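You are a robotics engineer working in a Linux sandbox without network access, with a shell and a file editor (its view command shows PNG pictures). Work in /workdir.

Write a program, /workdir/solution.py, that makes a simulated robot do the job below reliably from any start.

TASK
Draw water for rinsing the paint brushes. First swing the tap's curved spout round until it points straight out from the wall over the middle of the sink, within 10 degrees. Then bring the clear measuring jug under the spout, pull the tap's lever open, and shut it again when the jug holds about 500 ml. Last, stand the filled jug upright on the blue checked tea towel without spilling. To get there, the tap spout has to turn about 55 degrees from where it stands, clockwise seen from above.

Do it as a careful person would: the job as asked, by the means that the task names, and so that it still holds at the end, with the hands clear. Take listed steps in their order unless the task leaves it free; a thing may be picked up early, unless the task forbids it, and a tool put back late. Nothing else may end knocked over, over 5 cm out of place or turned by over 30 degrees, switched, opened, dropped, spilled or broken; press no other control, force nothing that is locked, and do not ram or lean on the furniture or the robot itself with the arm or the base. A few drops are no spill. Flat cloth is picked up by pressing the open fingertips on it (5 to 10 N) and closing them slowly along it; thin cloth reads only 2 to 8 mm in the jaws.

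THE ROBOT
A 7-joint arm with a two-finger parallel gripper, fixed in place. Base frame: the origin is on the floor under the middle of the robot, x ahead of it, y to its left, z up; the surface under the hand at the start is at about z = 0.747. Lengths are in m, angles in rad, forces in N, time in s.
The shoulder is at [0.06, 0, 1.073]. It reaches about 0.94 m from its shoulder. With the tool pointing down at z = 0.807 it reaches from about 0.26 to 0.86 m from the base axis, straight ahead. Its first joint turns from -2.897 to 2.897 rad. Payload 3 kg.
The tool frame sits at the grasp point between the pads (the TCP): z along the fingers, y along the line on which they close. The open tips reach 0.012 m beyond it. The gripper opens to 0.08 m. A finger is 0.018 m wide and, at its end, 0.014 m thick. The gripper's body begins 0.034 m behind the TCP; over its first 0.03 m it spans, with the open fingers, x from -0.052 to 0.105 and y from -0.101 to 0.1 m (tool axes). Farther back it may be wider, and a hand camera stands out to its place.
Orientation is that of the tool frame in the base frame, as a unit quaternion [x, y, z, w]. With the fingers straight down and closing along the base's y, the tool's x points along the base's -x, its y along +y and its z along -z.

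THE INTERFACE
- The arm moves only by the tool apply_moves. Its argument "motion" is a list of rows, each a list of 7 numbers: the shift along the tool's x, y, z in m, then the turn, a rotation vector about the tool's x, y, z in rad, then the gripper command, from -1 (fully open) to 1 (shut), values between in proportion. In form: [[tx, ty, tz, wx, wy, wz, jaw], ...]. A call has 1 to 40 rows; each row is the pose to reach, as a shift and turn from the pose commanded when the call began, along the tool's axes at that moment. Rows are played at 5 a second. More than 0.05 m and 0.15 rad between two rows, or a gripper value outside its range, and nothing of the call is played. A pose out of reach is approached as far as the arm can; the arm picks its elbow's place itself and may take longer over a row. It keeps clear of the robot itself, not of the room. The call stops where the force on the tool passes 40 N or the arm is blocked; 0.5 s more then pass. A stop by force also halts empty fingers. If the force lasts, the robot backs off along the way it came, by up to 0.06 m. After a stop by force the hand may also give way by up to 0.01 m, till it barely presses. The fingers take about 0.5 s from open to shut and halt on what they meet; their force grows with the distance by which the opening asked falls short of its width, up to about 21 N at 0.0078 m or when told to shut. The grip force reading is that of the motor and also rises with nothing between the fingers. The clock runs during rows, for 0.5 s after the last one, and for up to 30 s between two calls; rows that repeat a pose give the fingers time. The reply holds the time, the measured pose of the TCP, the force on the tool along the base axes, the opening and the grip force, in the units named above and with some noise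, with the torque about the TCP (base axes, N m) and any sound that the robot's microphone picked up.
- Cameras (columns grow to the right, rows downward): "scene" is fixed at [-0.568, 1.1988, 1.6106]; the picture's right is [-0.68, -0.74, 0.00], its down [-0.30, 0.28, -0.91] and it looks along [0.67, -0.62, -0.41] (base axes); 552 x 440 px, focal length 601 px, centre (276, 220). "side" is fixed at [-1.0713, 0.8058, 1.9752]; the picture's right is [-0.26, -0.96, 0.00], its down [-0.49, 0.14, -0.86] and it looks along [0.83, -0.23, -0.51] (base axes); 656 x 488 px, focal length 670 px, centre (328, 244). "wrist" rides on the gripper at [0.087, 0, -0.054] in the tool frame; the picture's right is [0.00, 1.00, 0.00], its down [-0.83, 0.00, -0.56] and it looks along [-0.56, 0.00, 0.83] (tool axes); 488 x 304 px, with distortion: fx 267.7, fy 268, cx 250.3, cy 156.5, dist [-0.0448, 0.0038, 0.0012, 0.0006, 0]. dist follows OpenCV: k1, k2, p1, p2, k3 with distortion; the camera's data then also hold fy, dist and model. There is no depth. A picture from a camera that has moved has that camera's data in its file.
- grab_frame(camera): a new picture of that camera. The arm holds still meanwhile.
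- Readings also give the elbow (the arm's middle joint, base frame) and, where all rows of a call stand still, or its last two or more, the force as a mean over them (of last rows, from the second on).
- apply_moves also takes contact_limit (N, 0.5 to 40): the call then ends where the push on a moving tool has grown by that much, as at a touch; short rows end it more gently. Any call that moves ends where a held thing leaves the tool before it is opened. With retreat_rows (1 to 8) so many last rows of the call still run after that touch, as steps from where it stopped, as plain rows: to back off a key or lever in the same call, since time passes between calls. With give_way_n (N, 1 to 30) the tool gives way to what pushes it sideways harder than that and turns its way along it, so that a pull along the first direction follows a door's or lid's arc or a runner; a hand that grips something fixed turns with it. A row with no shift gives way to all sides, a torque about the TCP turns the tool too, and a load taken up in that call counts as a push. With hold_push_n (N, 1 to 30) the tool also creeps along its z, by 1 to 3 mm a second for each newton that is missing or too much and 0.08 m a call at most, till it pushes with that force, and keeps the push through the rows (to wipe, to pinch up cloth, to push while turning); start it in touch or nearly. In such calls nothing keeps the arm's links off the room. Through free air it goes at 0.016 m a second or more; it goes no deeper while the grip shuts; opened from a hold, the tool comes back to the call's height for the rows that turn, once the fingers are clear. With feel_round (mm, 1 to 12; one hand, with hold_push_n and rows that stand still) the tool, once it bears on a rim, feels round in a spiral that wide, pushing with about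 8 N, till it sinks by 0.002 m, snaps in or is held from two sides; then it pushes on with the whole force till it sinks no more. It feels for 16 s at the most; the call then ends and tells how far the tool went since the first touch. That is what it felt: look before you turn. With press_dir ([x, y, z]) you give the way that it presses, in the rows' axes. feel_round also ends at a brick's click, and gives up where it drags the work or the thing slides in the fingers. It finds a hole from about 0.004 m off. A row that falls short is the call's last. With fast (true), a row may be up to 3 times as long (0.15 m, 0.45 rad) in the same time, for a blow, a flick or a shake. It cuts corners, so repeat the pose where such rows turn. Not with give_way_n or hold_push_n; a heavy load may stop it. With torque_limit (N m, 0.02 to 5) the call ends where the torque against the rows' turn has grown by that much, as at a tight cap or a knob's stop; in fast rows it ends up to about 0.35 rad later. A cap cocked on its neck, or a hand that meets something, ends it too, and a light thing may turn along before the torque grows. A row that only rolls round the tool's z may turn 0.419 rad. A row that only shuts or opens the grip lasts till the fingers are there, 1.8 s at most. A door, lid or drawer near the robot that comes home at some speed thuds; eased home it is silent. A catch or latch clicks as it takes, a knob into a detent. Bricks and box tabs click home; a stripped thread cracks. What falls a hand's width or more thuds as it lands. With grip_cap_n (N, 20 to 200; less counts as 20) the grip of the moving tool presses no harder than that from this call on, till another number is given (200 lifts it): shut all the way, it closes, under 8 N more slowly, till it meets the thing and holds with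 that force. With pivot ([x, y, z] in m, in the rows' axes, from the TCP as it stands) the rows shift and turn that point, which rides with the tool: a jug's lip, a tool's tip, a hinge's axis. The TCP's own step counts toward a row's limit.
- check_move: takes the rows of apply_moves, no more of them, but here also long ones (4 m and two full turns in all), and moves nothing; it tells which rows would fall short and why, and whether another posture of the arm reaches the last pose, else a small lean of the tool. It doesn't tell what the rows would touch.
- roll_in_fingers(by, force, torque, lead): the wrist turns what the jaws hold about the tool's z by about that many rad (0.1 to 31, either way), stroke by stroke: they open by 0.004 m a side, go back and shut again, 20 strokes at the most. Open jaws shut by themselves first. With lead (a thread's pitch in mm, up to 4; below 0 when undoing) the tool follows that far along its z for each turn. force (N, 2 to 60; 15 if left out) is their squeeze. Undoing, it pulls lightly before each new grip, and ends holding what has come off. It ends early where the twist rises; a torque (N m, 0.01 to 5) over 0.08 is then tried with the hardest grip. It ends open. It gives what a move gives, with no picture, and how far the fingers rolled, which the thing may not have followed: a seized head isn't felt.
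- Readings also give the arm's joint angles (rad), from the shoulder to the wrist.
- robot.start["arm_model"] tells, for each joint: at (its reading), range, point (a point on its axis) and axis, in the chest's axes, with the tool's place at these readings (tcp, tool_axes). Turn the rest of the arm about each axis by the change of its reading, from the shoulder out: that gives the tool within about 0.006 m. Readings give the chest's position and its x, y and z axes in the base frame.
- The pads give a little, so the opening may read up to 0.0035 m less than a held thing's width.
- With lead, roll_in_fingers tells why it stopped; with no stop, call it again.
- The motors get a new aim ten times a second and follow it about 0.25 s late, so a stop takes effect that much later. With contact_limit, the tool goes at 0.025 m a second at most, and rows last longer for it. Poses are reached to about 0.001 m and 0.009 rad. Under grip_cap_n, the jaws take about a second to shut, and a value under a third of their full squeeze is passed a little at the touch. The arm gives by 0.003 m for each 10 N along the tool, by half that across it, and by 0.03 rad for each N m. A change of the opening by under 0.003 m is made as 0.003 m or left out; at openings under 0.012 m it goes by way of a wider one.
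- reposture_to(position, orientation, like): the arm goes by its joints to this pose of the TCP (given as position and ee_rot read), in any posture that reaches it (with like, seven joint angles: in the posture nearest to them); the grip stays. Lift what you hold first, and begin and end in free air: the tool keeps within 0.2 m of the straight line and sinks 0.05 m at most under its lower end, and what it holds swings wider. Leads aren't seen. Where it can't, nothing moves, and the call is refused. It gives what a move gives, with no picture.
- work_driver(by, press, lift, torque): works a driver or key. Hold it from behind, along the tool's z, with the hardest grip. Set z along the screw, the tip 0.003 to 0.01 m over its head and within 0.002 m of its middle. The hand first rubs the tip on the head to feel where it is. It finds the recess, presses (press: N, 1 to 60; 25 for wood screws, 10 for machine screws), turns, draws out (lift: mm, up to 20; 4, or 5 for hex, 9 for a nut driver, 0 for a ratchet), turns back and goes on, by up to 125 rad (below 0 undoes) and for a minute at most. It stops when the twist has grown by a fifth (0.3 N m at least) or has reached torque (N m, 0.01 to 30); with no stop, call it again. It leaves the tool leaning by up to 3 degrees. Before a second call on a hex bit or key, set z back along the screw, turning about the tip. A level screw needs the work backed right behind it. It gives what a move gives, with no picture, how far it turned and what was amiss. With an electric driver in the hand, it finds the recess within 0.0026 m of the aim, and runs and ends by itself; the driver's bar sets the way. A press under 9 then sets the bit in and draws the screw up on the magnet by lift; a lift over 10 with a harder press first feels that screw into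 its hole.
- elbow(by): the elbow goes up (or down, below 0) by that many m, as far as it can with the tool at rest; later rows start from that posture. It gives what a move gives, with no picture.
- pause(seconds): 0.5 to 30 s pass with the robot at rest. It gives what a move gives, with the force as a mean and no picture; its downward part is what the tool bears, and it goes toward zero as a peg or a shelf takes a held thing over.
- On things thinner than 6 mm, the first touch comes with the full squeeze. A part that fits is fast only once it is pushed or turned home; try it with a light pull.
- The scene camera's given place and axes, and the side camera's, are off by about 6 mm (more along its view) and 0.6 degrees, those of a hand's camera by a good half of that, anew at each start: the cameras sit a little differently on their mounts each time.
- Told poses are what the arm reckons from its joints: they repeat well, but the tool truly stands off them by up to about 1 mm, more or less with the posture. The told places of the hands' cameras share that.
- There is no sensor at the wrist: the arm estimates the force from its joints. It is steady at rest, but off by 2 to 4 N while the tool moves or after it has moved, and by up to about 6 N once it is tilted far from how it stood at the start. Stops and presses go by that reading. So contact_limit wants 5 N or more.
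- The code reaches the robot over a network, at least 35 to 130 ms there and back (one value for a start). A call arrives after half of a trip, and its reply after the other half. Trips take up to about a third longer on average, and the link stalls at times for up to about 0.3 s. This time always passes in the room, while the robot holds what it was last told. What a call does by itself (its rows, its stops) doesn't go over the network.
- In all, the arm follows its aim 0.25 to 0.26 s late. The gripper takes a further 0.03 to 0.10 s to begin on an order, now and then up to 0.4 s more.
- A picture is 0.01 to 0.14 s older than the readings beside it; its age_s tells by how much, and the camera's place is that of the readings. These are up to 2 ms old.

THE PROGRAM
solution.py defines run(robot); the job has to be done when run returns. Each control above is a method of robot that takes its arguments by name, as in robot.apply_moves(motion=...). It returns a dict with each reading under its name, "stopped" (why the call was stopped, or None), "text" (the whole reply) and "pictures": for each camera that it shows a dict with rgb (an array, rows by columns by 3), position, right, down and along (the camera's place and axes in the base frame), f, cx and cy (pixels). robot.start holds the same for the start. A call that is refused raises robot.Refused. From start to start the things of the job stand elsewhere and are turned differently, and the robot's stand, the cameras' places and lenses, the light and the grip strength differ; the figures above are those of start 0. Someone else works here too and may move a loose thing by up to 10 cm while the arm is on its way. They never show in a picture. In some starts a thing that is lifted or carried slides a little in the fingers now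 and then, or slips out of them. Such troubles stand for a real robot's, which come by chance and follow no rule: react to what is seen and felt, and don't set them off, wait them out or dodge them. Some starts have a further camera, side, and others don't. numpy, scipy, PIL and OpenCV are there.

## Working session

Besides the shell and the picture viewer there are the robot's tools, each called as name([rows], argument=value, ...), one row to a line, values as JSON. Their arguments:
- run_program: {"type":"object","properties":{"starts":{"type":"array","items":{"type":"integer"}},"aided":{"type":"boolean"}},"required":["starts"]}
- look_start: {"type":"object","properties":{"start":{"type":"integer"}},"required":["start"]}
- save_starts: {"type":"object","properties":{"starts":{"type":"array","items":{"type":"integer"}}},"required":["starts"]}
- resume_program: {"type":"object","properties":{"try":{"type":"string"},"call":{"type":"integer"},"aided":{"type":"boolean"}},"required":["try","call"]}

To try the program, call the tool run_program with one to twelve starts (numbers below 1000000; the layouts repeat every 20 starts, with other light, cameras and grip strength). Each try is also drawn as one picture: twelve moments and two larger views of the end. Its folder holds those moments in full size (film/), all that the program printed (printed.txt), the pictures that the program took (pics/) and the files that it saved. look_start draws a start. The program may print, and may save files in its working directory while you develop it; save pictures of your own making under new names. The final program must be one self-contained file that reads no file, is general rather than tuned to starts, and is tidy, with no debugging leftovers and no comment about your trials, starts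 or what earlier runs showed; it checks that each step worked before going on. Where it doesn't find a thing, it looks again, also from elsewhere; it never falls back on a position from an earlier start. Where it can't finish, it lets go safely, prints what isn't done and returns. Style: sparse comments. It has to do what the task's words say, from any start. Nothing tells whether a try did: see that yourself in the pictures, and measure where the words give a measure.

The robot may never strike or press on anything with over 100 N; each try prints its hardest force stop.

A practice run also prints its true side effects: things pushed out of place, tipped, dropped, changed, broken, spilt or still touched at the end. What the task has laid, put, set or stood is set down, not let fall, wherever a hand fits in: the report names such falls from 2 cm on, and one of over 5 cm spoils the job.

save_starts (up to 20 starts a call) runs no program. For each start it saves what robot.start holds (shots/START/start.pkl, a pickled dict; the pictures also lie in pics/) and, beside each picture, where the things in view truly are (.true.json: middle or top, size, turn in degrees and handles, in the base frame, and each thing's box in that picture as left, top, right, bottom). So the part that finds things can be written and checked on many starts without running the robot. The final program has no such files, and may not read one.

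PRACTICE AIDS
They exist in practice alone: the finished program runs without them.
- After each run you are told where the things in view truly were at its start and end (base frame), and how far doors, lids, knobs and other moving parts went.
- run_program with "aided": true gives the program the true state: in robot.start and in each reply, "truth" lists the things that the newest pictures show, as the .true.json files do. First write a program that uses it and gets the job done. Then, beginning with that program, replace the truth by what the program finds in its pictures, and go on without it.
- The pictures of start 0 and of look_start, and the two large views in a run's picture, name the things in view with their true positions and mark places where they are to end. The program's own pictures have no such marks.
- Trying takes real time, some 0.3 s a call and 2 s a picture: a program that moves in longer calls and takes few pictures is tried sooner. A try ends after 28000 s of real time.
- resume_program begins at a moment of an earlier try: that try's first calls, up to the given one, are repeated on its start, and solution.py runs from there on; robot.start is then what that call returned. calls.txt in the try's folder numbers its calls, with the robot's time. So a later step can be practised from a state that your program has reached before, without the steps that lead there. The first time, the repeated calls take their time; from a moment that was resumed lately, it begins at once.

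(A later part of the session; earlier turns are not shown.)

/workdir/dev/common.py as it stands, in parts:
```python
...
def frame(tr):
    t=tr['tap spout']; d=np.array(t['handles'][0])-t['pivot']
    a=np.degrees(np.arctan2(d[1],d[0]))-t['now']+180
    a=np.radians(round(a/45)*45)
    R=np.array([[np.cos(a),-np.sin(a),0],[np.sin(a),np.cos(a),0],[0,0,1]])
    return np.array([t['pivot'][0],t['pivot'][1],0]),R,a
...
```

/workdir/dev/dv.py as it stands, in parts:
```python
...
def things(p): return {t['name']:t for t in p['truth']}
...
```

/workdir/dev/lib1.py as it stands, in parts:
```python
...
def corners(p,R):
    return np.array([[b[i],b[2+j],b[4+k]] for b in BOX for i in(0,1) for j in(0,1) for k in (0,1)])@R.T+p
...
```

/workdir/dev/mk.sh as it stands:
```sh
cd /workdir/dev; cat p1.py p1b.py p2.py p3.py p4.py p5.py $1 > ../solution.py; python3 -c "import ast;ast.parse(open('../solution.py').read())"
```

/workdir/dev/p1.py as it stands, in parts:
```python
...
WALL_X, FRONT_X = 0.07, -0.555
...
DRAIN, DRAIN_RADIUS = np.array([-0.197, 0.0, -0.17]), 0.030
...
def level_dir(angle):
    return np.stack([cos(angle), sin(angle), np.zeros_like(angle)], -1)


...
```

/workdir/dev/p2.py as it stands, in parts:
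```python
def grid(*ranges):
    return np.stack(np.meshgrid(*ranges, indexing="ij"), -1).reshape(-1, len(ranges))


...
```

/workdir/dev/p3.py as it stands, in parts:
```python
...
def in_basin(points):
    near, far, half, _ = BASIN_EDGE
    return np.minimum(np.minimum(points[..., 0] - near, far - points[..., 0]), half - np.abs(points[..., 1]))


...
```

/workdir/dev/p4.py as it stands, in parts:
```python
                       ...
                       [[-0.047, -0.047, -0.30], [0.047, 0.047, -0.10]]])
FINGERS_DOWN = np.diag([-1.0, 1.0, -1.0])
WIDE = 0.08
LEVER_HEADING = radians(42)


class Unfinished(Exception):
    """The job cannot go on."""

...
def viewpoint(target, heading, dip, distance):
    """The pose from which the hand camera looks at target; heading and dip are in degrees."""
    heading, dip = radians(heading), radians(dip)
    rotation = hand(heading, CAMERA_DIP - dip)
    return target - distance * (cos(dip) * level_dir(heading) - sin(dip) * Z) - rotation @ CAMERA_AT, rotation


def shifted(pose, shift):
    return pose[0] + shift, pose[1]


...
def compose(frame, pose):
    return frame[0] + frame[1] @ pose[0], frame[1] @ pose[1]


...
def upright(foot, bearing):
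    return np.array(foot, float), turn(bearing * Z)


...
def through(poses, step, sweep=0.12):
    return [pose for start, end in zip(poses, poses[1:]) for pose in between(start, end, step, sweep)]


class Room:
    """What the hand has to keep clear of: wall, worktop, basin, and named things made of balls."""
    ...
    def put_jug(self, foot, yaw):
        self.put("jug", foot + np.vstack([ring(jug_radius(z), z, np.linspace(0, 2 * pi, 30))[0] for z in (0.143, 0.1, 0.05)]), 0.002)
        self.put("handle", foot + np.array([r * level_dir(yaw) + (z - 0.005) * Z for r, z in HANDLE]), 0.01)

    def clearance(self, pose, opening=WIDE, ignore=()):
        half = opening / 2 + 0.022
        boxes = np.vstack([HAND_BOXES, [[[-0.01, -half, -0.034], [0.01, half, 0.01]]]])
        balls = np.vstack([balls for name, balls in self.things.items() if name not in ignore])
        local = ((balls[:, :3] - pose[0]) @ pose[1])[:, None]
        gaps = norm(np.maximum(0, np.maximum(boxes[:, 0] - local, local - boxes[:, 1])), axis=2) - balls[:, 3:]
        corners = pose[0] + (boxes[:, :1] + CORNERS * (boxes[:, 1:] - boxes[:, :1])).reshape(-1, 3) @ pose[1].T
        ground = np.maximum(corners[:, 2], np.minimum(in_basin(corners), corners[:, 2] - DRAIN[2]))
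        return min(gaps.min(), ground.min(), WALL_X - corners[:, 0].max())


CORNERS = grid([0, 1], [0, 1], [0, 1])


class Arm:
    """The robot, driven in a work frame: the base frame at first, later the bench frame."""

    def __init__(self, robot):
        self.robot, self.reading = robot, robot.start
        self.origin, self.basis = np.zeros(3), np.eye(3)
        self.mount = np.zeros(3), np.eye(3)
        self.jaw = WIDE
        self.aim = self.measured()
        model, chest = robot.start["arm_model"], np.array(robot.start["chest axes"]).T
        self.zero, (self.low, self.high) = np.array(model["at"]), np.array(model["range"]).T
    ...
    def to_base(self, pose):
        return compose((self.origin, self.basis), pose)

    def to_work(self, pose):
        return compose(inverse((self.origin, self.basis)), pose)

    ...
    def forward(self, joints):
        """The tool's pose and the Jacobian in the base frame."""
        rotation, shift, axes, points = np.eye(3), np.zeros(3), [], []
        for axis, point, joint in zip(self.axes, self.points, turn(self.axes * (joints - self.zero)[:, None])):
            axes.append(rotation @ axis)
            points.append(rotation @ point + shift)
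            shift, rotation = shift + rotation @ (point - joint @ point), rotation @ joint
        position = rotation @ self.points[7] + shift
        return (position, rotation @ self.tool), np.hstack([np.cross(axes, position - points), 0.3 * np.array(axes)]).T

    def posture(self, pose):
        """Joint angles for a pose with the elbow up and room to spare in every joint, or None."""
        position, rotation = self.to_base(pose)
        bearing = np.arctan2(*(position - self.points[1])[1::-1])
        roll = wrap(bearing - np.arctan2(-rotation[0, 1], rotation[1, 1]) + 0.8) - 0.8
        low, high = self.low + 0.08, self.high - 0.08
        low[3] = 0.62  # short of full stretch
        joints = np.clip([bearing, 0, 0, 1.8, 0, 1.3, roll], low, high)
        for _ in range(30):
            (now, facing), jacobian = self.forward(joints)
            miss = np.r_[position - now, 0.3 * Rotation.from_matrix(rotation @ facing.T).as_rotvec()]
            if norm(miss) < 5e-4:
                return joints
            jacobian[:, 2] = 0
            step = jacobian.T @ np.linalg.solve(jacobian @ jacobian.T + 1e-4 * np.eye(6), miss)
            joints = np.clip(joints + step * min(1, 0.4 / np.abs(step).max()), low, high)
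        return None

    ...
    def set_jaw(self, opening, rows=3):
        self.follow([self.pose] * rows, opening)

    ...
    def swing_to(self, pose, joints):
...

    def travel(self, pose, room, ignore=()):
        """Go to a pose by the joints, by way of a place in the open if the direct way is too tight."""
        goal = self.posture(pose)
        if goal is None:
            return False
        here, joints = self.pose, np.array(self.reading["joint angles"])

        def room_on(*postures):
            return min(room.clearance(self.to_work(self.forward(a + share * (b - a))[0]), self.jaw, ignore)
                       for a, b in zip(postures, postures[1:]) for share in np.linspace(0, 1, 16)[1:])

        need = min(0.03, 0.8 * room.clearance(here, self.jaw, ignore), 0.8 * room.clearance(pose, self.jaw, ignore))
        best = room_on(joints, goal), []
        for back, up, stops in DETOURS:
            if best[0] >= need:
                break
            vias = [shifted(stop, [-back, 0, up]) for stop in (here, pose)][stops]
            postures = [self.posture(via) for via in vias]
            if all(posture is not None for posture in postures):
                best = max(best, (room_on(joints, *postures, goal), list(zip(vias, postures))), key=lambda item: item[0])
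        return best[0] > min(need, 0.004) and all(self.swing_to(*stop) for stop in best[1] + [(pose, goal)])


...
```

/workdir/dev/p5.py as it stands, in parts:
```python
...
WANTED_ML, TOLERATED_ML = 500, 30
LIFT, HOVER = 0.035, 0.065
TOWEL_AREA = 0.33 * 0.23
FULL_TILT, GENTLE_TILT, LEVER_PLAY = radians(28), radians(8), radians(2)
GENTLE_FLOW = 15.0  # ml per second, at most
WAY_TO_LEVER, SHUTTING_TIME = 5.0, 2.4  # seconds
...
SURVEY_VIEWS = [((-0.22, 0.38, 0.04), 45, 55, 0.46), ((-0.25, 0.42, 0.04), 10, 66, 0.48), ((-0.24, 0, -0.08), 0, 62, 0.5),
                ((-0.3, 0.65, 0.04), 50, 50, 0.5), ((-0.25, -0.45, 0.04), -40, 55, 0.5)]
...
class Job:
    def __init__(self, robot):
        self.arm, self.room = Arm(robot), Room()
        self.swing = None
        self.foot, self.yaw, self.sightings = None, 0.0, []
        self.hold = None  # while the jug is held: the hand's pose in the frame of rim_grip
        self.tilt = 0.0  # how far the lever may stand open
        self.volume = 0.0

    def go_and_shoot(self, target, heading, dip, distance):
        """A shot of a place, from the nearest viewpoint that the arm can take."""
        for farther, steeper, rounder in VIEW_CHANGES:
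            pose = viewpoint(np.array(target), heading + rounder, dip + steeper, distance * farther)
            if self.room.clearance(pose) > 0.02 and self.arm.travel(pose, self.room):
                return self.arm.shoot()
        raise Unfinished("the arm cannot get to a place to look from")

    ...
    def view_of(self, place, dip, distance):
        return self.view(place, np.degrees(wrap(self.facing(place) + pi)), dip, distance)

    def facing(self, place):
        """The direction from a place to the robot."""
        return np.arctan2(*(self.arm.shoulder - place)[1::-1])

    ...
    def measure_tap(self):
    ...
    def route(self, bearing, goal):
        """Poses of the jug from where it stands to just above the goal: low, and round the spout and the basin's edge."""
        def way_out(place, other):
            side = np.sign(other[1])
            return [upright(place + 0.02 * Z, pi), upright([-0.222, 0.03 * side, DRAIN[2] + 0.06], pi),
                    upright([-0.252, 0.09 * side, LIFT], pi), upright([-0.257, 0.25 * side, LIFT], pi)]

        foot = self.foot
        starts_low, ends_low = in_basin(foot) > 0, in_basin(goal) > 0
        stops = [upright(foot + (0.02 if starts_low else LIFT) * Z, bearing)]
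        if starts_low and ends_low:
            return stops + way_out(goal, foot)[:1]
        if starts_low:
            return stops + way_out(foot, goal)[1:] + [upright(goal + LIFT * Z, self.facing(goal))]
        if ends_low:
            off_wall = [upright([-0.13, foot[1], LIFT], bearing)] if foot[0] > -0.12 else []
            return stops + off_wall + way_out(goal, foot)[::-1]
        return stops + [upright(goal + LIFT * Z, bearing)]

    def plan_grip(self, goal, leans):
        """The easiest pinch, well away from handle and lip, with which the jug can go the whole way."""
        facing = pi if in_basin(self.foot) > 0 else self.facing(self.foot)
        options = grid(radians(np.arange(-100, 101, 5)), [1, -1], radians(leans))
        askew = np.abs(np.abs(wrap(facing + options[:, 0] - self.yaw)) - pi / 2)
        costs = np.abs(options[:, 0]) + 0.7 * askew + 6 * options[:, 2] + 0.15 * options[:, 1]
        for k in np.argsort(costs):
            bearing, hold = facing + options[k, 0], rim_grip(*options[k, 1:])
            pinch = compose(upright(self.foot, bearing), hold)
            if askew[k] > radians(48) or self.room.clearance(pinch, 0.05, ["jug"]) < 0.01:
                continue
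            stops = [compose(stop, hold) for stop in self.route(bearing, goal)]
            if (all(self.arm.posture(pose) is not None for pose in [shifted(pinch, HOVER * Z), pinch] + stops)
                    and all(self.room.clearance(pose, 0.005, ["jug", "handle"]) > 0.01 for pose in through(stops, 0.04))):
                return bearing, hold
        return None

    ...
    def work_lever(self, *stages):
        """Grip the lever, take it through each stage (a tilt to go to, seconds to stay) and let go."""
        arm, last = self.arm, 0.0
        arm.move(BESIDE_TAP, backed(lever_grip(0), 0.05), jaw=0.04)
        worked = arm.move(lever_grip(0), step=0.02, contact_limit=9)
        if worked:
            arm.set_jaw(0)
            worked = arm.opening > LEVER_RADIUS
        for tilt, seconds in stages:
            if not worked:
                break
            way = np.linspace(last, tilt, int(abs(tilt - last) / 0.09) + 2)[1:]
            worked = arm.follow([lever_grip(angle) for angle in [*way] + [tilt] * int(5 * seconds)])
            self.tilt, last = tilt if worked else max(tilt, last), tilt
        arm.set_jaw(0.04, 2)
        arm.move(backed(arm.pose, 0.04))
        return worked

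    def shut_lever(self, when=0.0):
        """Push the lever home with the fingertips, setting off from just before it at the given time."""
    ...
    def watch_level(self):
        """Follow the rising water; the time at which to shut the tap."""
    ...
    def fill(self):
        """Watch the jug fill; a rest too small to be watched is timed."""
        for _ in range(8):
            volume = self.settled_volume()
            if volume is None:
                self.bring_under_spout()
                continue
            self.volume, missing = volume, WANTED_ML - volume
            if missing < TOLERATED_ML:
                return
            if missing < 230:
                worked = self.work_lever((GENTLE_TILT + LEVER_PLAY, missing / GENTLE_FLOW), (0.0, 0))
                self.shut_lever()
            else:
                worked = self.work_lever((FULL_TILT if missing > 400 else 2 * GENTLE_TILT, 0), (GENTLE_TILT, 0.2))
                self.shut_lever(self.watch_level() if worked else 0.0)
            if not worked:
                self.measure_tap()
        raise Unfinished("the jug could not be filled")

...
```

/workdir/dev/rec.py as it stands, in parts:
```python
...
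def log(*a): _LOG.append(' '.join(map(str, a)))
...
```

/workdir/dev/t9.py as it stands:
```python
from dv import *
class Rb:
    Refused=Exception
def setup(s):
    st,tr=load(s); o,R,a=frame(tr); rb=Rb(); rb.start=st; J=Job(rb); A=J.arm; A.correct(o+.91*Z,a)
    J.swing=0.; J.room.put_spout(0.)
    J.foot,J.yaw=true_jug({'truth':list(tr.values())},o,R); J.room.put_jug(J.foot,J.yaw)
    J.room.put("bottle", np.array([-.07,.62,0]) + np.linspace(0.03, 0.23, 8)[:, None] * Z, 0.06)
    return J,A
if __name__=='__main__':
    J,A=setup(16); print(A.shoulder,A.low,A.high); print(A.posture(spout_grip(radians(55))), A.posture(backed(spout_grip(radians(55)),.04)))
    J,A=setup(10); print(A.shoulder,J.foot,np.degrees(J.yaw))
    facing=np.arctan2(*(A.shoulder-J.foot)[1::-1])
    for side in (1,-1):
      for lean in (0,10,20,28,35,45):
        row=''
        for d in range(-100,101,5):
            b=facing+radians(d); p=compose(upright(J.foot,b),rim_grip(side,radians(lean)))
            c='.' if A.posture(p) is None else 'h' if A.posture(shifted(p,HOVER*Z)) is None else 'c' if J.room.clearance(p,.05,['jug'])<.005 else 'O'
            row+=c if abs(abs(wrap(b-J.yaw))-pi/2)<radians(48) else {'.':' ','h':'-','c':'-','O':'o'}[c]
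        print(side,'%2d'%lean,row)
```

```bash
cd /workdir/runs; for s in 27 28; do grep -E "find_volume|work_lever|shut_lever" 014_start$s/log.txt | sed -e 's/ towel.*//' -e 's/q\[.*spout//' -e 's/.*find_volume/V/' -e 's/ apply p.*op/ op/' -e 's/q\[.*//' | tr '\n' ';' | cut -c1-2500; echo; echo; done
```

```text
V 0;V 0;#45 76.7 work_lever op39.9  0.5 lever -0.0;#46 79.2 work_lever op39.9  0.5 lever -0.0;#47 80.6 work_lever op11.6  0.5 lever 0.2;#48 82.4 work_lever op11.8  0.5 lever 26.8;#49 84.0 work_lever op11.4  0.5 lever 9.0;#50 86.0 work_lever op40.3  0.5 lever 9.0;#51 87.0 work_lever op40.3  0.5 lever 9.0;#54 93.4 shut_lever op0.0  0.5 lever 9.0;#55 95.2 shut_lever op0.0  0.5 lever 2.0;#56 97.1 shut_lever op0.0  0.5 lever -0.0;#57 99.0 shut_lever op0.0  0.5 lever -0.0;#58 100.7 shut_lever op0.0  0.5 lever -0.0;#59 102.7 shut_lever op0.0  0.5 lever -0.0;#60 104.7 shut_lever op80.0  0.5 lever -0.0;V 246;V 248;#66 116.6 work_lever op40.1  0.5 lever -0.0;#67 119.2 work_lever op40.1  0.5 lever -0.0;#68 120.6 work_lever op11.6  0.5 lever 0.2;#69 122.0 work_lever op11.8  0.5 lever 15.2;#70 123.2 work_lever op11.4  0.5 lever 8.8;#71 124.8 work_lever op40.5  0.5 lever 8.8;#72 125.8 work_lever op40.5  0.5 lever 8.8;V 351;V 369;V 383;V 395;V 411;#84 138.0 shut_lever op0.0  0.5 lever 8.8;#85 139.8 shut_lever op0.0  0.5 lever 2.2;#86 141.8 shut_lever op0.0  0.5 lever -0.0;#87 143.5 shut_lever op0.0  0.5 lever -0.0;#88 145.5 shut_lever op0.0  0.5 lever -0.0;#89 147.5 shut_lever op79.4  0.5 lever -0.0;V 470;V 470;#95 159.5 work_lever op40.5  0.5 lever -0.0;#96 162.3 work_lever op40.5  0.5 lever -0.0;#97 163.7 work_lever op11.6  0.5 lever 0.2;#98 166.6 work_lever op11.6  0.5 lever 9.4;#99 167.6 work_lever op11.4  0.5 lever 0.9;#100 169.2 work_lever op40.3  0.5 lever 0.9;#101 170.2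 work_lever op40.3  0.5 lever 0.9;#102 173.2 shut_lever op0.0  0.5 lever 0.9;#103 175.0 shut_lever op0.0  0.5 lever 0.2;#104 176.8 shut_lever op0.0  0.5 lever -0.0;#105 178.5 shut_lever op0.0  0.5 lever -0.0;#106 180.6 shut_lever op0.0  0.5 lever -0.0;#107 182.5 shut_lever op80.0  0.5 lever -0.0;V 511;V 511;


V 0;V 0;#57 98.6 work_lever op39.4  0.3 lever -0.0;#58 101.2 work_lever op39.4  0.3 lever -0.0;#59 102.8 work_lever op12.1  0.3 lever 0.0;#60 104.6 work_lever op12.1  0.3 lever 27.3;#61 106.2 work_lever op11.3  0.3 lever 10.1;#62 107.8 work_lever op40.6  0.3 lever 10.1;#63 108.8 work_lever op40.6  0.3 lever 10.1;#66 115.1 shut_lever op0.0  0.3 lever 10.1;#67 116.9 shut_lever op0.0  0.3 lever 2.6;#68 118.8 shut_lever op0.0  0.3 lever -0.0;#69 120.4 shut_lever op0.0  0.3 lever -0.0;#70 122.3 shut_lever op0.0  0.3 lever -0.0;#71 124.3 shut_lever op80.0  0.3 lever -0.0;V 242;V 238;#77 136.4 work_lever op40.2  0.3 lever -0.0;#78 139.0 work_lever op40.2  0.3 lever -0.0;#79 140.4 work_lever op12.1  0.3 lever 0.0;#80 141.8 work_lever op12.1  0.3 lever 15.6;#81 143.0 work_lever op11.3  0.3 lever 10.0;#82 144.6 work_lever op40.6  0.3 lever 10.0;#83 145.7 work_lever op40.6  0.3 lever 10.0;V 363;V 381;V 397;V 415;V 433;#95 158.0 shut_lever op0.0  0.3 lever 10.0;#96 159.8 shut_lever op0.0  0.3 lever 2.7;#97 161.7 shut_lever op0.0  0.3 lever -0.0;#98 163.2 shut_lever op0.0  0.3 lever -0.0;#99 165.2 shut_lever op0.0  0.3 lever -0.0;#100 167.2 shut_lever op80.0  0.3 lever -0.0;V 532;V 532;
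```

```bash
cd /workdir/dev; python3 - <<'E'
s=open('p5.py').read()
a=s.index("            if missing < 230:"); b=s.index("            if not worked:\n                self.measure_tap()")
s=s[:a]+'''            if missing > 400:
                worked = self.work_lever((FULL_TILT, 0), (GENTLE_TILT, 0.2))
                self.shut_lever(self.watch_level() if worked else 0.0)
            else:
                worked = self.work_lever((GENTLE_TILT + LEVER_PLAY, min(missing, 220) / GENTLE_FLOW - 0.8), (0.0, 0))
                self.shut_lever()
'''+s[b:]
s=s.replace("GENTLE_FLOW = 15.0","GENTLE_FLOW = 17.0").replace('''a rest too small to be watched is timed."""
        for _ in range(8):''','''what is missing from a part-filled jug is added in short timed pulls."""
        for _ in range(10):''')
open('p5.py','w').write(s)
E
cat > inj2.py <<'E'

# fault injection: drop at a stop of a carry
_J2 = Job
class Job(_J2):
    n = 0
    def carry(s, stops):
        s.n += 1
        key = round(float(s.arm.origin[1]), 1)
        mode = {0.5: (1, 2), 0.4: (2, 2), -0.1: (2, 3), -0.2: (1, 1)}.get(key, (2, 2))
        if s.n == mode[0]:
            super().carry(stops[:mode[1] + 1]); s.arm.set_jaw(0.016, 3); s.arm.set_jaw(0, 3); log('DROP', key, mode)
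            if not s.holding: return
        super().carry(stops)
E
sh mk.sh "rec.py inj2.py"
```

```text
(no output)
```

run_program(starts=[1,6,14,7], aided=true)

```text
start 1: the program ran to its end; ended at 161 s after 101 calls; force stops 0; side effects: jug tipped; jug was dropped, not set down; picture: runs/015_start1/film.png
truly, at the start (base frame, m): tap spout middle [0.67, 0.438, 1.182], turned to 55.0 degrees (shut 0.0, open 60.0); measuring jug middle [0.125, 0.546, 0.982], turned 139.0 degrees; tea towel middle [0.021, 0.655, 0.913], its own corners [[0.22, 0.692, 0.911], [0.215, 0.694, 0.913], [0.211, 0.689, 0.914], [0.208, 0.686, 0.916]], 26% lying open
truly, at the end (base frame, m): tap spout middle [0.601, 0.46, 1.182], turned to 0.2 degrees (shut 0.0, open 60.0); measuring jug middle [0.599, 0.309, 0.788], turned 2.0 degrees; tea towel middle [0.021, 0.655, 0.913], its own corners [[0.22, 0.692, 0.911], [0.215, 0.694, 0.913], [0.211, 0.689, 0.914], [0.208, 0.686, 0.916]], 26% lying open
truly, parts that move: tap spout turns from 0 (shut) to 60 (open) degrees: 55 at the start, 0.2 to 55 on the way, 0.2 at the end; tap lever turns from 0 (shut) to 40 (open) degrees: -0 at the start, -0 to -0 on the way, -0 at the end; spray bottle trigger turns from 0 (shut) to 20 (open) degrees: -0 at the start, -0 to -0 on the way, -0 at the end
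Stopped: the jug was not found standing. Not done: bringing the jug under the spout, drawing the water, standing the jug on the towel, the last check.

start 6: the program ran to its end; ended at 202 s after 133 calls; force stops 0; side effects: none; picture: runs/015_start6/film.png
truly, at the start (base frame, m): tap spout middle [0.705, 0.403, 1.182], turned to 55.0 degrees (shut 0.0, open 60.0); measuring jug middle [0.225, 0.508, 0.982], turned -62.0 degrees; tea towel middle [0.056, 0.62, 0.913], its own corners [[0.255, 0.657, 0.911], [0.25, 0.659, 0.913], [0.247, 0.654, 0.914], [0.243, 0.65, 0.916]], 26% lying open
truly, at the end (base frame, m): tap spout middle [0.637, 0.424, 1.182], turned to 0.3 degrees (shut 0.0, open 60.0); measuring jug middle [0.067, 0.617, 0.986], turned -42.0 degrees; tea towel middle [0.056, 0.62, 0.913], its own corners [[0.255, 0.657, 0.911], [0.25, 0.659, 0.913], [0.247, 0.654, 0.914], [0.243, 0.65, 0.916]], 26% lying open; spray bottle middle [0.204, 0.868, 1.045], turned 135.0 degrees
truly, parts that move: tap spout turns from 0 (shut) to 60 (open) degrees: 55 at the start, 0.3 to 55 on the way, 0.3 at the end; tap lever turns from 0 (shut) to 40 (open) degrees: -0 at the start, -0 to 26.9 on the way, -0 at the end; spray bottle trigger turns from 0 (shut) to 20 (open) degrees: -0 at the start, -0 to -0 on the way, -0 at the end
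Done: the jug stands on the towel with 502 ml, the spout is 0 degrees off.

start 14: the program ran to its end; ended at 285 s after 196 calls; force stops 2, the hardest at 56 N; side effects: jug tipped; picture: runs/015_start14/film.png
truly, at the start (base frame, m): tap spout middle [0.733, -0.164, 1.182], turned to 55.0 degrees (shut 0.0, open 60.0); measuring jug middle [0.523, 0.272, 0.982], turned 152.0 degrees; tea towel middle [0.428, 0.448, 0.913], its own corners [[0.595, 0.334, 0.911], [0.593, 0.339, 0.913], [0.586, 0.338, 0.914], [0.581, 0.338, 0.916]], 26% lying open
truly, at the end (base frame, m): tap spout middle [0.702, -0.083, 1.182], turned to -12.5 degrees (shut 0.0, open 60.0); measuring jug middle [0.608, -0.025, 0.788], turned 2.0 degrees; tea towel middle [0.428, 0.448, 0.913], its own corners [[0.595, 0.334, 0.911], [0.593, 0.339, 0.913], [0.586, 0.338, 0.914], [0.581, 0.338, 0.916]], 26% lying open
truly, parts that move: tap spout turns from 0 (shut) to 60 (open) degrees: 55 at the start, -12.5 to 55 on the way, -12.5 at the end; tap lever turns from 0 (shut) to 40 (open) degrees: -0 at the start, -0 to 27 on the way, -0 at the end; spray bottle trigger turns from 0 (shut) to 20 (open) degrees: -0 at the start, -0 to -0 on the way, -0 at the end
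Stopped: the jug was not found standing. Not done: standing the jug on the towel, the last check.

start 7: the program ran to its end; ended at 212 s after 147 calls; force stops 1, the hardest at 45 N; side effects: none; picture: runs/015_start7/film.png
truly, at the start (base frame, m): tap spout middle [0.733, -0.214, 1.182], turned to 55.0 degrees (shut 0.0, open 60.0); measuring jug middle [0.505, 0.232, 0.982], turned 107.0 degrees; tea towel middle [0.428, 0.398, 0.913], its own corners [[0.595, 0.284, 0.911], [0.593, 0.289, 0.913], [0.586, 0.288, 0.914], [0.582, 0.288, 0.916]], 26% lying open
truly, at the end (base frame, m): tap spout middle [0.7, -0.15, 1.182], turned to 0.1 degrees (shut 0.0, open 60.0); measuring jug middle [0.43, 0.425, 0.986], turned 88.0 degrees; tea towel middle [0.428, 0.398, 0.913], its own corners [[0.595, 0.284, 0.911], [0.593, 0.289, 0.913], [0.586, 0.288, 0.914], [0.581, 0.288, 0.916]], 26% lying open; spray bottle trigger middle [0.708, 0.434, 1.135], turned to -0.0 degrees (shut 0.0, open 20.0); spray bottle middle [0.708, 0.47, 1.045], turned 90.0 degrees
truly, parts that move: tap spout turns from 0 (shut) to 60 (open) degrees: 55 at the start, 0.1 to 55 on the way, 0.1 at the end; tap lever turns from 0 (shut) to 40 (open) degrees: -0 at the start, -0 to 27.6 on the way, -0 at the end; spray bottle trigger turns from 0 (shut) to 20 (open) degrees: -0 at the start, -0 to -0 on the way, -0 at the end
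Done: the jug stands on the towel with 494 ml, the spout is -0 degrees off.
```

```bash
cd /workdir/runs; for s in 1 6 14 7; do echo == $s; grep -B3 -A9 DROP 015_start$s/log.txt | sed -e 's/ spout.*//' | cut -c1-150; done
```

```text
== 1
#30 50.9 carry apply p[-309   90  153] F[ 1  1 -2] op3.0 q-0.2 JUG [-255   85   37] yaw 57 tilt 0
#31 52.4 carry apply p[-309   90  153] F[1 1 0] op15.9 q-0.2 JUG [-283  -18 -210] yaw -34 tilt 84
#32 53.8 carry apply p[-309   90  153] F[1 1 0] op0.0 q-0.2 JUG [-199  -93 -219] yaw -43 tilt 86
DROP 0.5 (1, 2)
#33 55.2 let_go apply p[-309   90  208] F[1 0 1] op0.0 q-0.2 JUG [-199  -93 -219] yaw -43 tilt 86
#34 56.4 let_go apply p[-309   90  208] F[1 0 1] op79.8 q-0.2 JUG [-199  -93 -219] yaw -43 tilt 86
#35 59.4 go_and_shoot repos p[-336   85   93] F[ 1 -1  0] op79.8 q0.0
#36   pic 10 bring_under_spout/bring_jug/locate_jug/view_of/view/go_and_shoot JUG [-199  -93 -219] yaw -43 tilt 86
      = find_jug (array([-341.,   70., -164.]), 0.2)
#37 61.5 go_and_shoot repos p[-345  256  364] F[ 0 -2  1] op79.8 q0.0
#38   pic 11 bring_under_spout/bring_jug/locate_jug/survey/view/go_and_shoot JUG [-199  -93 -219] yaw -43 tilt 86
      = find_jug (array([-369.,  298.,    0.]), 0.26)
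      = find_bottle None
== 6
#30 50.7 carry apply p[-310   90  154] F[1 0 0] op4.4 q-0.2 JUG [-250   91   35] yaw -136 tilt 0
#31 52.1 carry apply p[-309   90  153] F[1 0 1] op16.4 q-0.2 JUG [-289  100 -198] yaw -132 tilt 28
#32 53.6 carry apply p[-309   90  154] F[1 0 1] op0.0 q-0.2 JUG [-236   83 -170] yaw -134 tilt 0
DROP 0.5 (1, 2)
#33 55.0 let_go apply p[-309   90  208] F[ 2 -1  0] op0.0 q-0.2 JUG [-236   83 -170] yaw -134 tilt 0
#34 56.3 let_go apply p[-309   90  208] F[ 1 -1  0] op80.0 q-0.2 JUG [-236   83 -170] yaw -134 tilt 0
#35 59.2 go_and_shoot repos p[-336   93   93] F[1 0 1] op80.0 q-0.0
#36   pic 10 bring_under_spout/bring_jug/locate_jug/view_of/view/go_and_shoot JUG [-236   83 -170] yaw -134 tilt 0
      = find_jug (array([-238.,   80., -170.]), 0.58)
      = find_handle -134
      = fit_jug [-238.8   79.6 -169.5]
#37 62.7 take_jug repos p[-296   79   14] F[0 0 0] op80.0 q-0.1
#38   pic 11 bring_under_spout/bring_jug/take_jug JUG [-236   83 -170] yaw -134 tilt 0
== 14
#105 150.2 carry apply p[-314  250  153] F[ 0 -1 -6] op3.2 q0.3 JUG [-258  246   33] yaw 124 tilt 1
#106 151.1 carry apply p[-314  250  153] F[-2  1  1] op16.1 q0.3 STOP stopped in row 1: the force on the tool passed its limit at 40 N (the readings a
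#107 152.4 carry apply p[-314  250  153] F[-1  0  1] op3.8 q0.3 JUG [-255  246    2] yaw 127 tilt 1
DROP -0.1 (2, 3)
#108 153.9 carry apply p[-302  211  146] F[1 1 1] op3.2 q0.3 STOP stopped in row 5: the force on the tool passed its limit at 56 N (the readings are f
#109 155.6 set_down apply p[-302  211  146] F[2 2 1] op3.2 q0.3 STOP stopped in row 6: the force on the tool changed by as much as was asked; the comm
#110 157.4 set_down apply p[-302  211  146] F[1 2 0] op3.2 q0.2 STOP stopped in row 6: the force on the tool changed by as much as was asked; the comm
#111 159.5 set_down apply p[-302  211  146] F[0 1 1] op3.2 q0.2 STOP stopped in row 8: the force on the tool changed by as much as was asked; the comm
#112 161.0 let_go apply p[-302  211  146] F[ 0  0 -1] op45.5 q0.2 JUG [-271  183  -27] yaw 88 tilt 16
#113 162.4 let_go apply p[-302  211  200] F[-1  1  0] op45.1 q0.2 JUG [-196   73 -214] yaw 4 tilt 87
#114 163.3 let_go apply p[-302  211  200] F[-1  1  0] op80.1 q0.2 JUG [-187   74 -219] yaw 2 tilt 86
#115 165.4 go_and_shoot repos p[-344  256  364] F[ 0  1 -1] op80.1 q0.0
#116   pic 31 bring_to_towel/bring_jug/locate_towel/view/go_and_shoot JUG [-187   74 -219] yaw 2 tilt 86
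== 7
#107 154.6 carry apply p[-314  250  153] F[  1   1 -10] op3.6 q0.3 JUG [-259  246   34] yaw 82 tilt 0
#108 155.8 carry apply p[-314  250  153] F[ 0  0 -2] op15.6 q0.3 JUG [-263  245    0] yaw 79 tilt 2
#109 157.2 carry apply p[-314  250  153] F[ 2  0 -1] op3.6 q0.3 JUG [-256  247    2] yaw 82 tilt 1
DROP -0.1 (2, 3)
#110 158.6 carry apply p[-307  227  153] F[0 1 2] op3.6 q0.3 STOP stopped in row 5: the force on the tool passed its limit at 45 N (the readings are f
#111 160.4 set_down apply p[-307  227  153] F[1 1 1] op3.2 q0.3 STOP stopped in row 6: the force on the tool changed by as much as was asked; the comm
#112 162.2 set_down apply p[-307  227  153] F[0 1 1] op3.2 q0.3 STOP stopped in row 6: the force on the tool changed by as much as was asked; the comm
#113 164.2 set_down apply p[-307  227  153] F[0 1 0] op3.2 q0.3 STOP stopped in row 7: the force on the tool changed by as much as was asked; the comm
#114 165.8 let_go apply p[-307  227  153] F[0 1 0] op45.2 q0.3 JUG [-249  241    2] yaw 82 tilt 0
#115 167.2 let_go apply p[-308  227  208] F[ 0  1 -1] op45.2 q0.2 JUG [-249  240    2] yaw 82 tilt 1
#116 168.2 let_go apply p[-308  227  208] F[ 0  1 -1] op80.0 q0.2 JUG [-249  237   -2] yaw 82 tilt 3
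#117 170.3 go_and_shoot repos p[-345  256  364] F[ 0 -1 -2] op80.0 q0.0
#118   pic 32 bring_to_towel/bring_jug/locate_towel/view/go_and_shoot JUG [-249  239    0] yaw 82 tilt 2
```

```bash
cd /workdir/runs; sed -n '/^#116/,$p' 015_start14/log.txt | grep -v "find_bottle\|find_handle\|fit_jug\|find_towel" | sed -e 's/ towel.*//' -e 's/bring_to_towel.bring_jug.//' -e 's/JUG.*spout/spout/' -e 's/.view.go_and_shoot//' | cut -c1-120 | grep -n -B12 -A3 -m1 "spout -"; cat ../dev/t15.py
```

```text
15-#126   pic 36 locate_jug/survey spout 0.6
16-      = find_jug (array([-55., 648.,  -3.]), 0.23)
17-#127 182.0 go_and_shoot repos p[-402 -323  396] F[1 2 1] op80.1 q-0.1
18-#128   pic 37 locate_jug/survey spout 0.6
19-      = find_jug (array([-109., -174., -167.]), 0.33)
20-      = find_jug (array([-118., -183., -173.]), 0.0)
21-      = find_jug (array([-112., -180., -164.]), 0.09)
22-      = find_jug (array([-108., -167., -170.]), 0.04)
23-      = find_jug (array([-118., -183., -173.]), 0.0)
24-      = find_jug (array([-104., -173., -173.]), 0.35)
25-#129 184.7 go_and_shoot repos p[-183 -146  100] F[ 0  2 -1] op80.1 q-0.0 STOP the arm was blocked; the commanded pose is
26-#130 186.0 go_and_shoot repos p[-164 -113   89] F[-2 -2  2] op80.1 q-0.0
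27:#131   pic 38 locate_jug/view_of spout -12.5 lever -0.0
28-      = find_jug (array([-159.7,  -79.8, -170. ]), 0.19)
29-#132 187.8 go_and_shoot repos p[-304 -113  209] F[0 1 1] op80.1 q-0.0
30-#133 190.2 go_and_shoot repos p[-484  256  484] F[2 0 1] op80.1 q0.0
from t9 import *
def links(A,q):
    rot,sh=np.eye(3),np.zeros(3); pts=[];ax=[]
    for axis,point,joint in zip(A.axes,A.points,turn(A.axes*(q-A.zero)[:,None])):
        pts.append(rot@point+sh); ax.append(rot@axis); sh,rot=sh+rot@(point-joint@point),rot@joint
    return (np.array(pts)-A.origin)@A.basis,np.array(ax)@A.basis
def balls(A,q,sg):
    p,a=links(A,q); W=p[5]; 
    B=[(W+sg*t*a[5],.052) for t in (-.02,.02,.07)]+[(W+sg*.085*a[5]-t*a[4],.04) for t in (.05,.1,.15)]+[(W-t*a[4],.065) for t in (.25,.32)]+[((W+p[6])/2,.05)]
    return np.array([b[0] for b in B]),np.array([b[1] for b in B])
if __name__=='__main__':
    J,A=setup(0); q=A.posture(lever_grip(radians(12))); p,a=links(A,q); print(p,a)
    sg=np.sign(a[5][2]); print(sg)
    sp=spout_line(0.); stream=np.linspace([-.19,0,.21],[-.19,0,-.03],15)
    Js=[setup(s) for s in (0,10,16,7)]
    for J,A in Js:
        J.room.things.pop('handle'); J.room.put_jug(DRAIN,1.); J.room.put('spout',np.vstack([sp,stream]),SPOUT_RADIUS); J.room.put('body',np.array([[0,0,.02],[0,0,.05],[0,0,.08],[0,-.03,.052],[0,-.05,.052]]),.02)
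    for h in (35,40,45):
      for l in (53,65,75,85):
        for share in (0,.5,1):
            out=[]
            for t in radians([0,12,28,40]):
                pose=lever_grip(t)[0],turn(-share*t*Y)@hand(radians(h),radians(l)); c1=c2=q6=9
                for J,A in Js:
                    q=A.posture(pose)
                    if q is None: c2=-1; continue
                    C,r=balls(A,q,sg); c2=min(c2,(norm(C[:,None]-np.vstack([sp,stream]),axis=2)-r[:,None]-.011).min()); c1=min(c1,J.room.clearance(pose,.04)); q6=min(q6,q[5])
                out.append('%4.0f %4.0f %.2f'%(c1*1e3,c2*1e3,q6))
            print(h,l,'%.1f'%share,' | '.join(out))
```

```bash
cd /workdir/dev; cat t11.py; python3 - <<'E'
s=open('p4.py').read()
s=s.replace('''FINGERS_DOWN = np''','''# Wrist and forearm as balls: along the wrist's cross axis, back along the forearm, radius.
LIMB_BALLS = np.array([[-0.02, 0, 0.052], [0.02, 0, 0.052], [0.07, 0, 0.052], [0.085, 0.05, 0.04], [0.085, 0.1, 0.04],
                       [0.085, 0.15, 0.04], [0.04, 0.2, 0.05], [0, 0.25, 0.065], [0, 0.32, 0.065]])
CORNERS = grid([0, 1], [0, 1], [0, 1])
FINGERS_DOWN = np''').replace('''

CORNERS = grid([0, 1], [0, 1], [0, 1])


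class Arm''','''

class Arm''')
s=s.replace('''        return min(gaps.min(), ground.min(), WALL_X - corners[:, 0].max())
''','''        return min(gaps.min(), ground.min(), WALL_X - corners[:, 0].max())

    def clearance_of_balls(self, centres, radii):
        balls = np.vstack(list(self.things.values()))
        gaps = norm(balls[:, None, :3] - centres, axis=2) - balls[:, 3:]
        return (np.minimum(gaps.min(0), WALL_X - centres[:, 0]) - radii).min()
''')
s=s.replace('''        """The tool's pose and the Jacobian in the base frame."""''','''        """The tool's pose, the joints' axes and a point on each, in the base frame."""''')
s=s.replace('''        position = rotation @ self.points[7] + shift
        return (position, rotation @ self.tool), np.hstack([np.cross(axes, position - points), 0.3 * np.array(axes)]).T
''','''        return (rotation @ self.points[7] + shift, rotation @ self.tool), np.array(axes), np.array(points)

    def clearance(self, joints, opening=WIDE, ignore=()):
        """How far hand, wrist and forearm keep from the room in a posture; a missing posture has none."""
        if joints is None:
            return -np.inf
        pose, axes, points = self.forward(joints)
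        limbs = points[5] + LIMB_BALLS[:, :2] @ [axes[5], -axes[4]]
        return min(self.room.clearance(self.to_work(pose), opening, ignore),
                   self.room.clearance_of_balls((limbs - self.origin) @ self.basis, LIMB_BALLS[:, 2]))
''')
s=s.replace('''            (now, facing), jacobian = self.forward(joints)
''','''            (now, facing), axes, points = self.forward(joints)
''').replace('''            jacobian[:, 2] = 0
''','''            jacobian = np.hstack([np.cross(axes, now - points), 0.3 * axes]).T
            jacobian[:, 2] = 0
''')
s=s.replace('''    def __init__(self, robot):
        self.robot, self.reading = robot, robot.start''','''    def __init__(self, robot, room):
        self.robot, self.room, self.reading = robot, room, robot.start''')
a=s.index("    def travel(")
s=s[:a]+'''    def travel(self, pose):
        """Go to a pose by the joints, by way of places in the open if the direct way is too tight."""
        here, joints, goal = self.pose, np.array(self.reading["joint angles"]), self.posture(pose)
        if goal is None:
            return False

        def room_on(*postures):
            return min(self.clearance(a + share * (b - a), self.jaw)
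                       for a, b in zip(postures, postures[1:]) for share in np.linspace(0, 1, 16)[1:])

        need = min(0.03, 0.8 * self.clearance(joints, self.jaw), 0.8 * self.clearance(goal, self.jaw))
        best = room_on(joints, goal), []
        for back, up, stops in DETOURS:
            if best[0] >= need:
                break
            vias = [shifted(stop, [-back, 0, up]) for stop in (here, pose)][stops]
            postures = [self.posture(via) for via in vias]
            if all(posture is not None for posture in postures):
                best = max(best, (room_on(joints, *postures, goal), list(zip(vias, postures))), key=lambda item: item[0])
        return best[0] > min(need, 0.004) and all(self.swing_to(*stop) for stop in best[1] + [(pose, goal)])
'''
s=s.replace('''LEVER_HEADING = radians(42)
''','''LEVER_HEADING = radians(42)
# Ways round an obstacle: how far back and up, and from which end of the way.
DETOURS = [(back, up, stops) for stops in (slice(0, 1), slice(1, 2), slice(0, 2))
           for back, up in ((0.07, 0.05), (0.0, 0.1), (0.12, 0.0), (0.14, 0.12), (0.05, 0.2))]
''')
open('p4.py','w').write(s)
s=open('p5.py').read()
s=s.replace("        self.arm, self.room = Arm(robot), Room()\n","        self.room = Room()\n        self.arm = Arm(robot, self.room)\n")
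s=s.replace(", self.room):","):").replace("self.arm = Arm(robot):","self.arm = Arm(robot, self.room):")
s=s.replace("if self.room.clearance(pose) > 0.02 and self.arm.travel(pose):","if self.arm.clearance(self.arm.posture(pose)) > 0.02 and self.arm.travel(pose):")
s=s.replace('''            stops = [compose(stop, hold) for stop in self.route(bearing, goal)]
            if (all(self.arm.posture(pose) is not None for pose in [shifted(pinch, HOVER * Z), pinch] + stops)
                    and all(self.room.clearance(pose, 0.005, ["jug", "handle"]) > 0.01 for pose in through(stops, 0.04))):''','''            stops, held = [compose(stop, hold) for stop in self.route(bearing, goal)], (0.005, ["jug", "handle"])
            if (all(arm.clearance(arm.posture(pose), *held) > 0.01 for pose in [shifted(pinch, HOVER * Z), pinch] + stops)
                    and all(self.room.clearance(pose, *held) > 0.01 for pose in through(stops, 0.04))):''')
s=s.replace('''        facing = pi if in_basin(self.foot) > 0 else self.facing(self.foot)
''','''        arm, facing = self.arm, pi if in_basin(self.foot) > 0 else self.facing(self.foot)
''')
s=s.replace("LIFT, HOVER = 0.035, 0.065","LIFT, HOVER = 0.045, 0.065")
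s=s.replace("upright(place + 0.02 * Z, pi), upright([-0.222, 0.03 * side, DRAIN[2] + 0.06], pi),","upright(place + LIFT * Z, pi), upright([-0.222, 0.03 * side, DRAIN[2] + 0.07], pi),")
s=s.replace("stops = [upright(foot + (0.02 if starts_low else LIFT) * Z, bearing)]","stops = [upright(foot + LIFT * Z, bearing)]")
open('p5.py','w').write(s)
E
grep -n "travel(\|Arm(" p5.py
```

```text
from t9 import *
import time
rng=np.random.default_rng(0)
for s in range(20):
    J,A=setup(s); f0=J.foot.copy(); row=''
    for k in range(8):
        J.foot=f0.copy()
        if k:
            while True:
                J.foot=f0+level_dir(np.array(rng.uniform(0,7)))*.1
                if J.foot[1]>.32 and J.foot[0]<0.0 and norm(J.foot-[-.07,.62,0])>.15: break
            J.yaw=rng.uniform(0,7)
        J.room.put_jug(J.foot,J.yaw)
        g=J.plan_grip(J.filling_place,[0,10])
        if g: row+=' %d'%round(1e3*(.145-g[1][0][2])); continue
        g=J.plan_grip(J.foot-.13*X,[0,10,20,28,35])
        row+=' S%d'%round(1e3*(.145-g[1][0][2])) if g else ' FAIL%s/%d'%(J.foot[:2].round(2),np.degrees(J.yaw))
    print(s,row,flush=True)
25:        self.arm = Arm(robot, self.room)
36:            if self.arm.clearance(self.arm.posture(pose)) > 0.02 and self.arm.travel(pose):
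99:            if not arm.travel(backed(arc[0], 0.07)):
211:        if not arm.travel(compose(upright(planned + HOVER * Z, bearing), hold)):
348:        if not arm.travel(self.watch):
```

```bash
cd /workdir/dev; cat > t22.py <<'E'
from t9 import *
import sys,time
rng=np.random.default_rng(int(sys.argv[1]))
def fake(A):
    def swing_to(pose,joints):
        A.aim=A.to_base(pose); A.reading=dict(A.reading); A.reading['joint angles']=joints; A.n+=1; return True
    A.swing_to=swing_to; A.shoot=lambda camera='wrist':None; A.develop=lambda s:None; A.n=0
TOWEL=np.array([-.347,.553,.004])
def attempt(J,A,goal,start):
    A.swing_to(start,A.posture(start)); A.n=0; J.room.put_jug(J.foot,J.yaw)
    try: J.view_of(J.foot+.07*Z,55,.3)
    except Unfinished: return 'NOVIEW%s'%J.foot[:2].round(2)
    g=J.plan_grip(goal,[0,10]); tag=''
    if g is None: tag='S'; g=J.plan_grip(J.foot-.13*X,[0,10,20,28,35])
    if g is None: return 'FAIL%s/%d'%(J.foot[:2].round(2),np.degrees(J.yaw))
    if not A.travel(compose(upright(J.foot+HOVER*Z,g[0]),g[1])): return 'NOTRAVEL%s/%d'%(J.foot[:2].round(2),np.degrees(J.yaw))
    return tag+str(A.n)
for s in map(int,sys.argv[2:]):
    J,A=setup(s); fake(A); f0=J.foot.copy(); y0=J.yaw; row=[]; sv=viewpoint(np.array(SURVEY_VIEWS[0][0]),*SURVEY_VIEWS[0][1:])
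    for k in range(6):
        J.foot=f0.copy(); J.yaw=y0
        if k:
            while True:
                J.foot=f0+level_dir(np.array(rng.uniform(0,7)))*.1
                if J.foot[1]>.32 and J.foot[0]<0.0 and norm(J.foot-[-.07,.62,0])>.15: break
            J.yaw=rng.uniform(0,7)
        row.append(attempt(J,A,J.filling_place,sv))
    row.append('| sink')
    for k in range(8):
        J.foot=J.filling_place+level_dir(np.array(rng.uniform(0,7)))*(.1 if k>1 else 0); J.foot[0]=min(J.foot[0],-.052-.055); J.yaw=rng.uniform(0,7)
        row.append(attempt(J,A,J.filling_place if k%2 and k>1 else TOWEL,J.watch if k%2 and k>1 else sv))
    row.append('| towel')
    for k in range(3):
        J.foot=TOWEL*[1,1,0]+level_dir(np.array(rng.uniform(0,7)))*.1; J.yaw=rng.uniform(0,7)
        row.append(attempt(J,A,TOWEL,sv))
    J.foot=J.filling_place; J.room.put_jug(J.foot,0.)
    print(s,*row,'watch %.0f'%(1e3*A.clearance(A.posture(J.watch))),flush=True)
E
(python3 t22.py 0 0 3 6 7 8 10 > /tmp/a.txt & python3 t22.py 1 11 12 13 14 16 17 > /tmp/b.txt; wait); cat /tmp/a.txt /tmp/b.txt
```

```text
0 2 2 2 2 2 2 | sink 3 3 2 3 2 FAIL[-0.11 -0.01]/374 2 3 | towel 2 2 2 watch 46
3 2 2 2 2 2 2 | sink 3 3 4 2 4 2 2 2 | towel 2 2 2 watch 46
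6 2 2 2 2 2 2 | sink 3 3 FAIL[-0.29 -0.02]/93 S2 2 2 FAIL[-0.11  0.03]/293 3 | towel 2 2 2 watch 46
7 2 2 2 2 2 2 | sink 3 3 FAIL[-0.12 -0.06]/224 3 FAIL[-0.11 -0.05]/251 S4 3 FAIL[-0.11 -0.03]/58 | towel 2 2 2 watch 46
8 S2 2 S2 2 2 S2 | sink 3 3 S3 5 S4 S3 S4 3 | towel 2 2 2 watch 46
10 S2 2 2 2 2 2 | sink 3 3 4 S3 4 4 2 2 | towel 2 2 2 watch 46
11 2 2 FAIL[-0.02  0.47]/125 2 2 FAIL[-0.02  0.46]/302 | sink 3 3 2 2 2 3 3 4 | towel 2 2 2 watch 46
12 2 2 S2 2 S2 2 | sink 3 3 4 S3 S4 S3 S2 FAIL[-0.11 -0.03]/351 | towel 2 2 2 watch 46
13 2 2 2 2 2 S2 | sink 3 3 2 S4 FAIL[-0.11  0.  ]/105 2 3 3 | towel 2 2 2 watch 46
14 2 2 2 2 2 2 | sink 3 3 2 3 3 3 3 S3 | towel 2 2 2 watch 46
16 2 2 2 2 S2 S2 | sink 3 3 FAIL[-0.11 -0.04]/156 S4 4 3 FAIL[-0.11  0.03]/80 S5 | towel 2 2 2 watch 46
17 2 2 2 2 2 2 | sink 3 3 2 2 4 3 2 S3 | towel 2 2 2 watch 46
```

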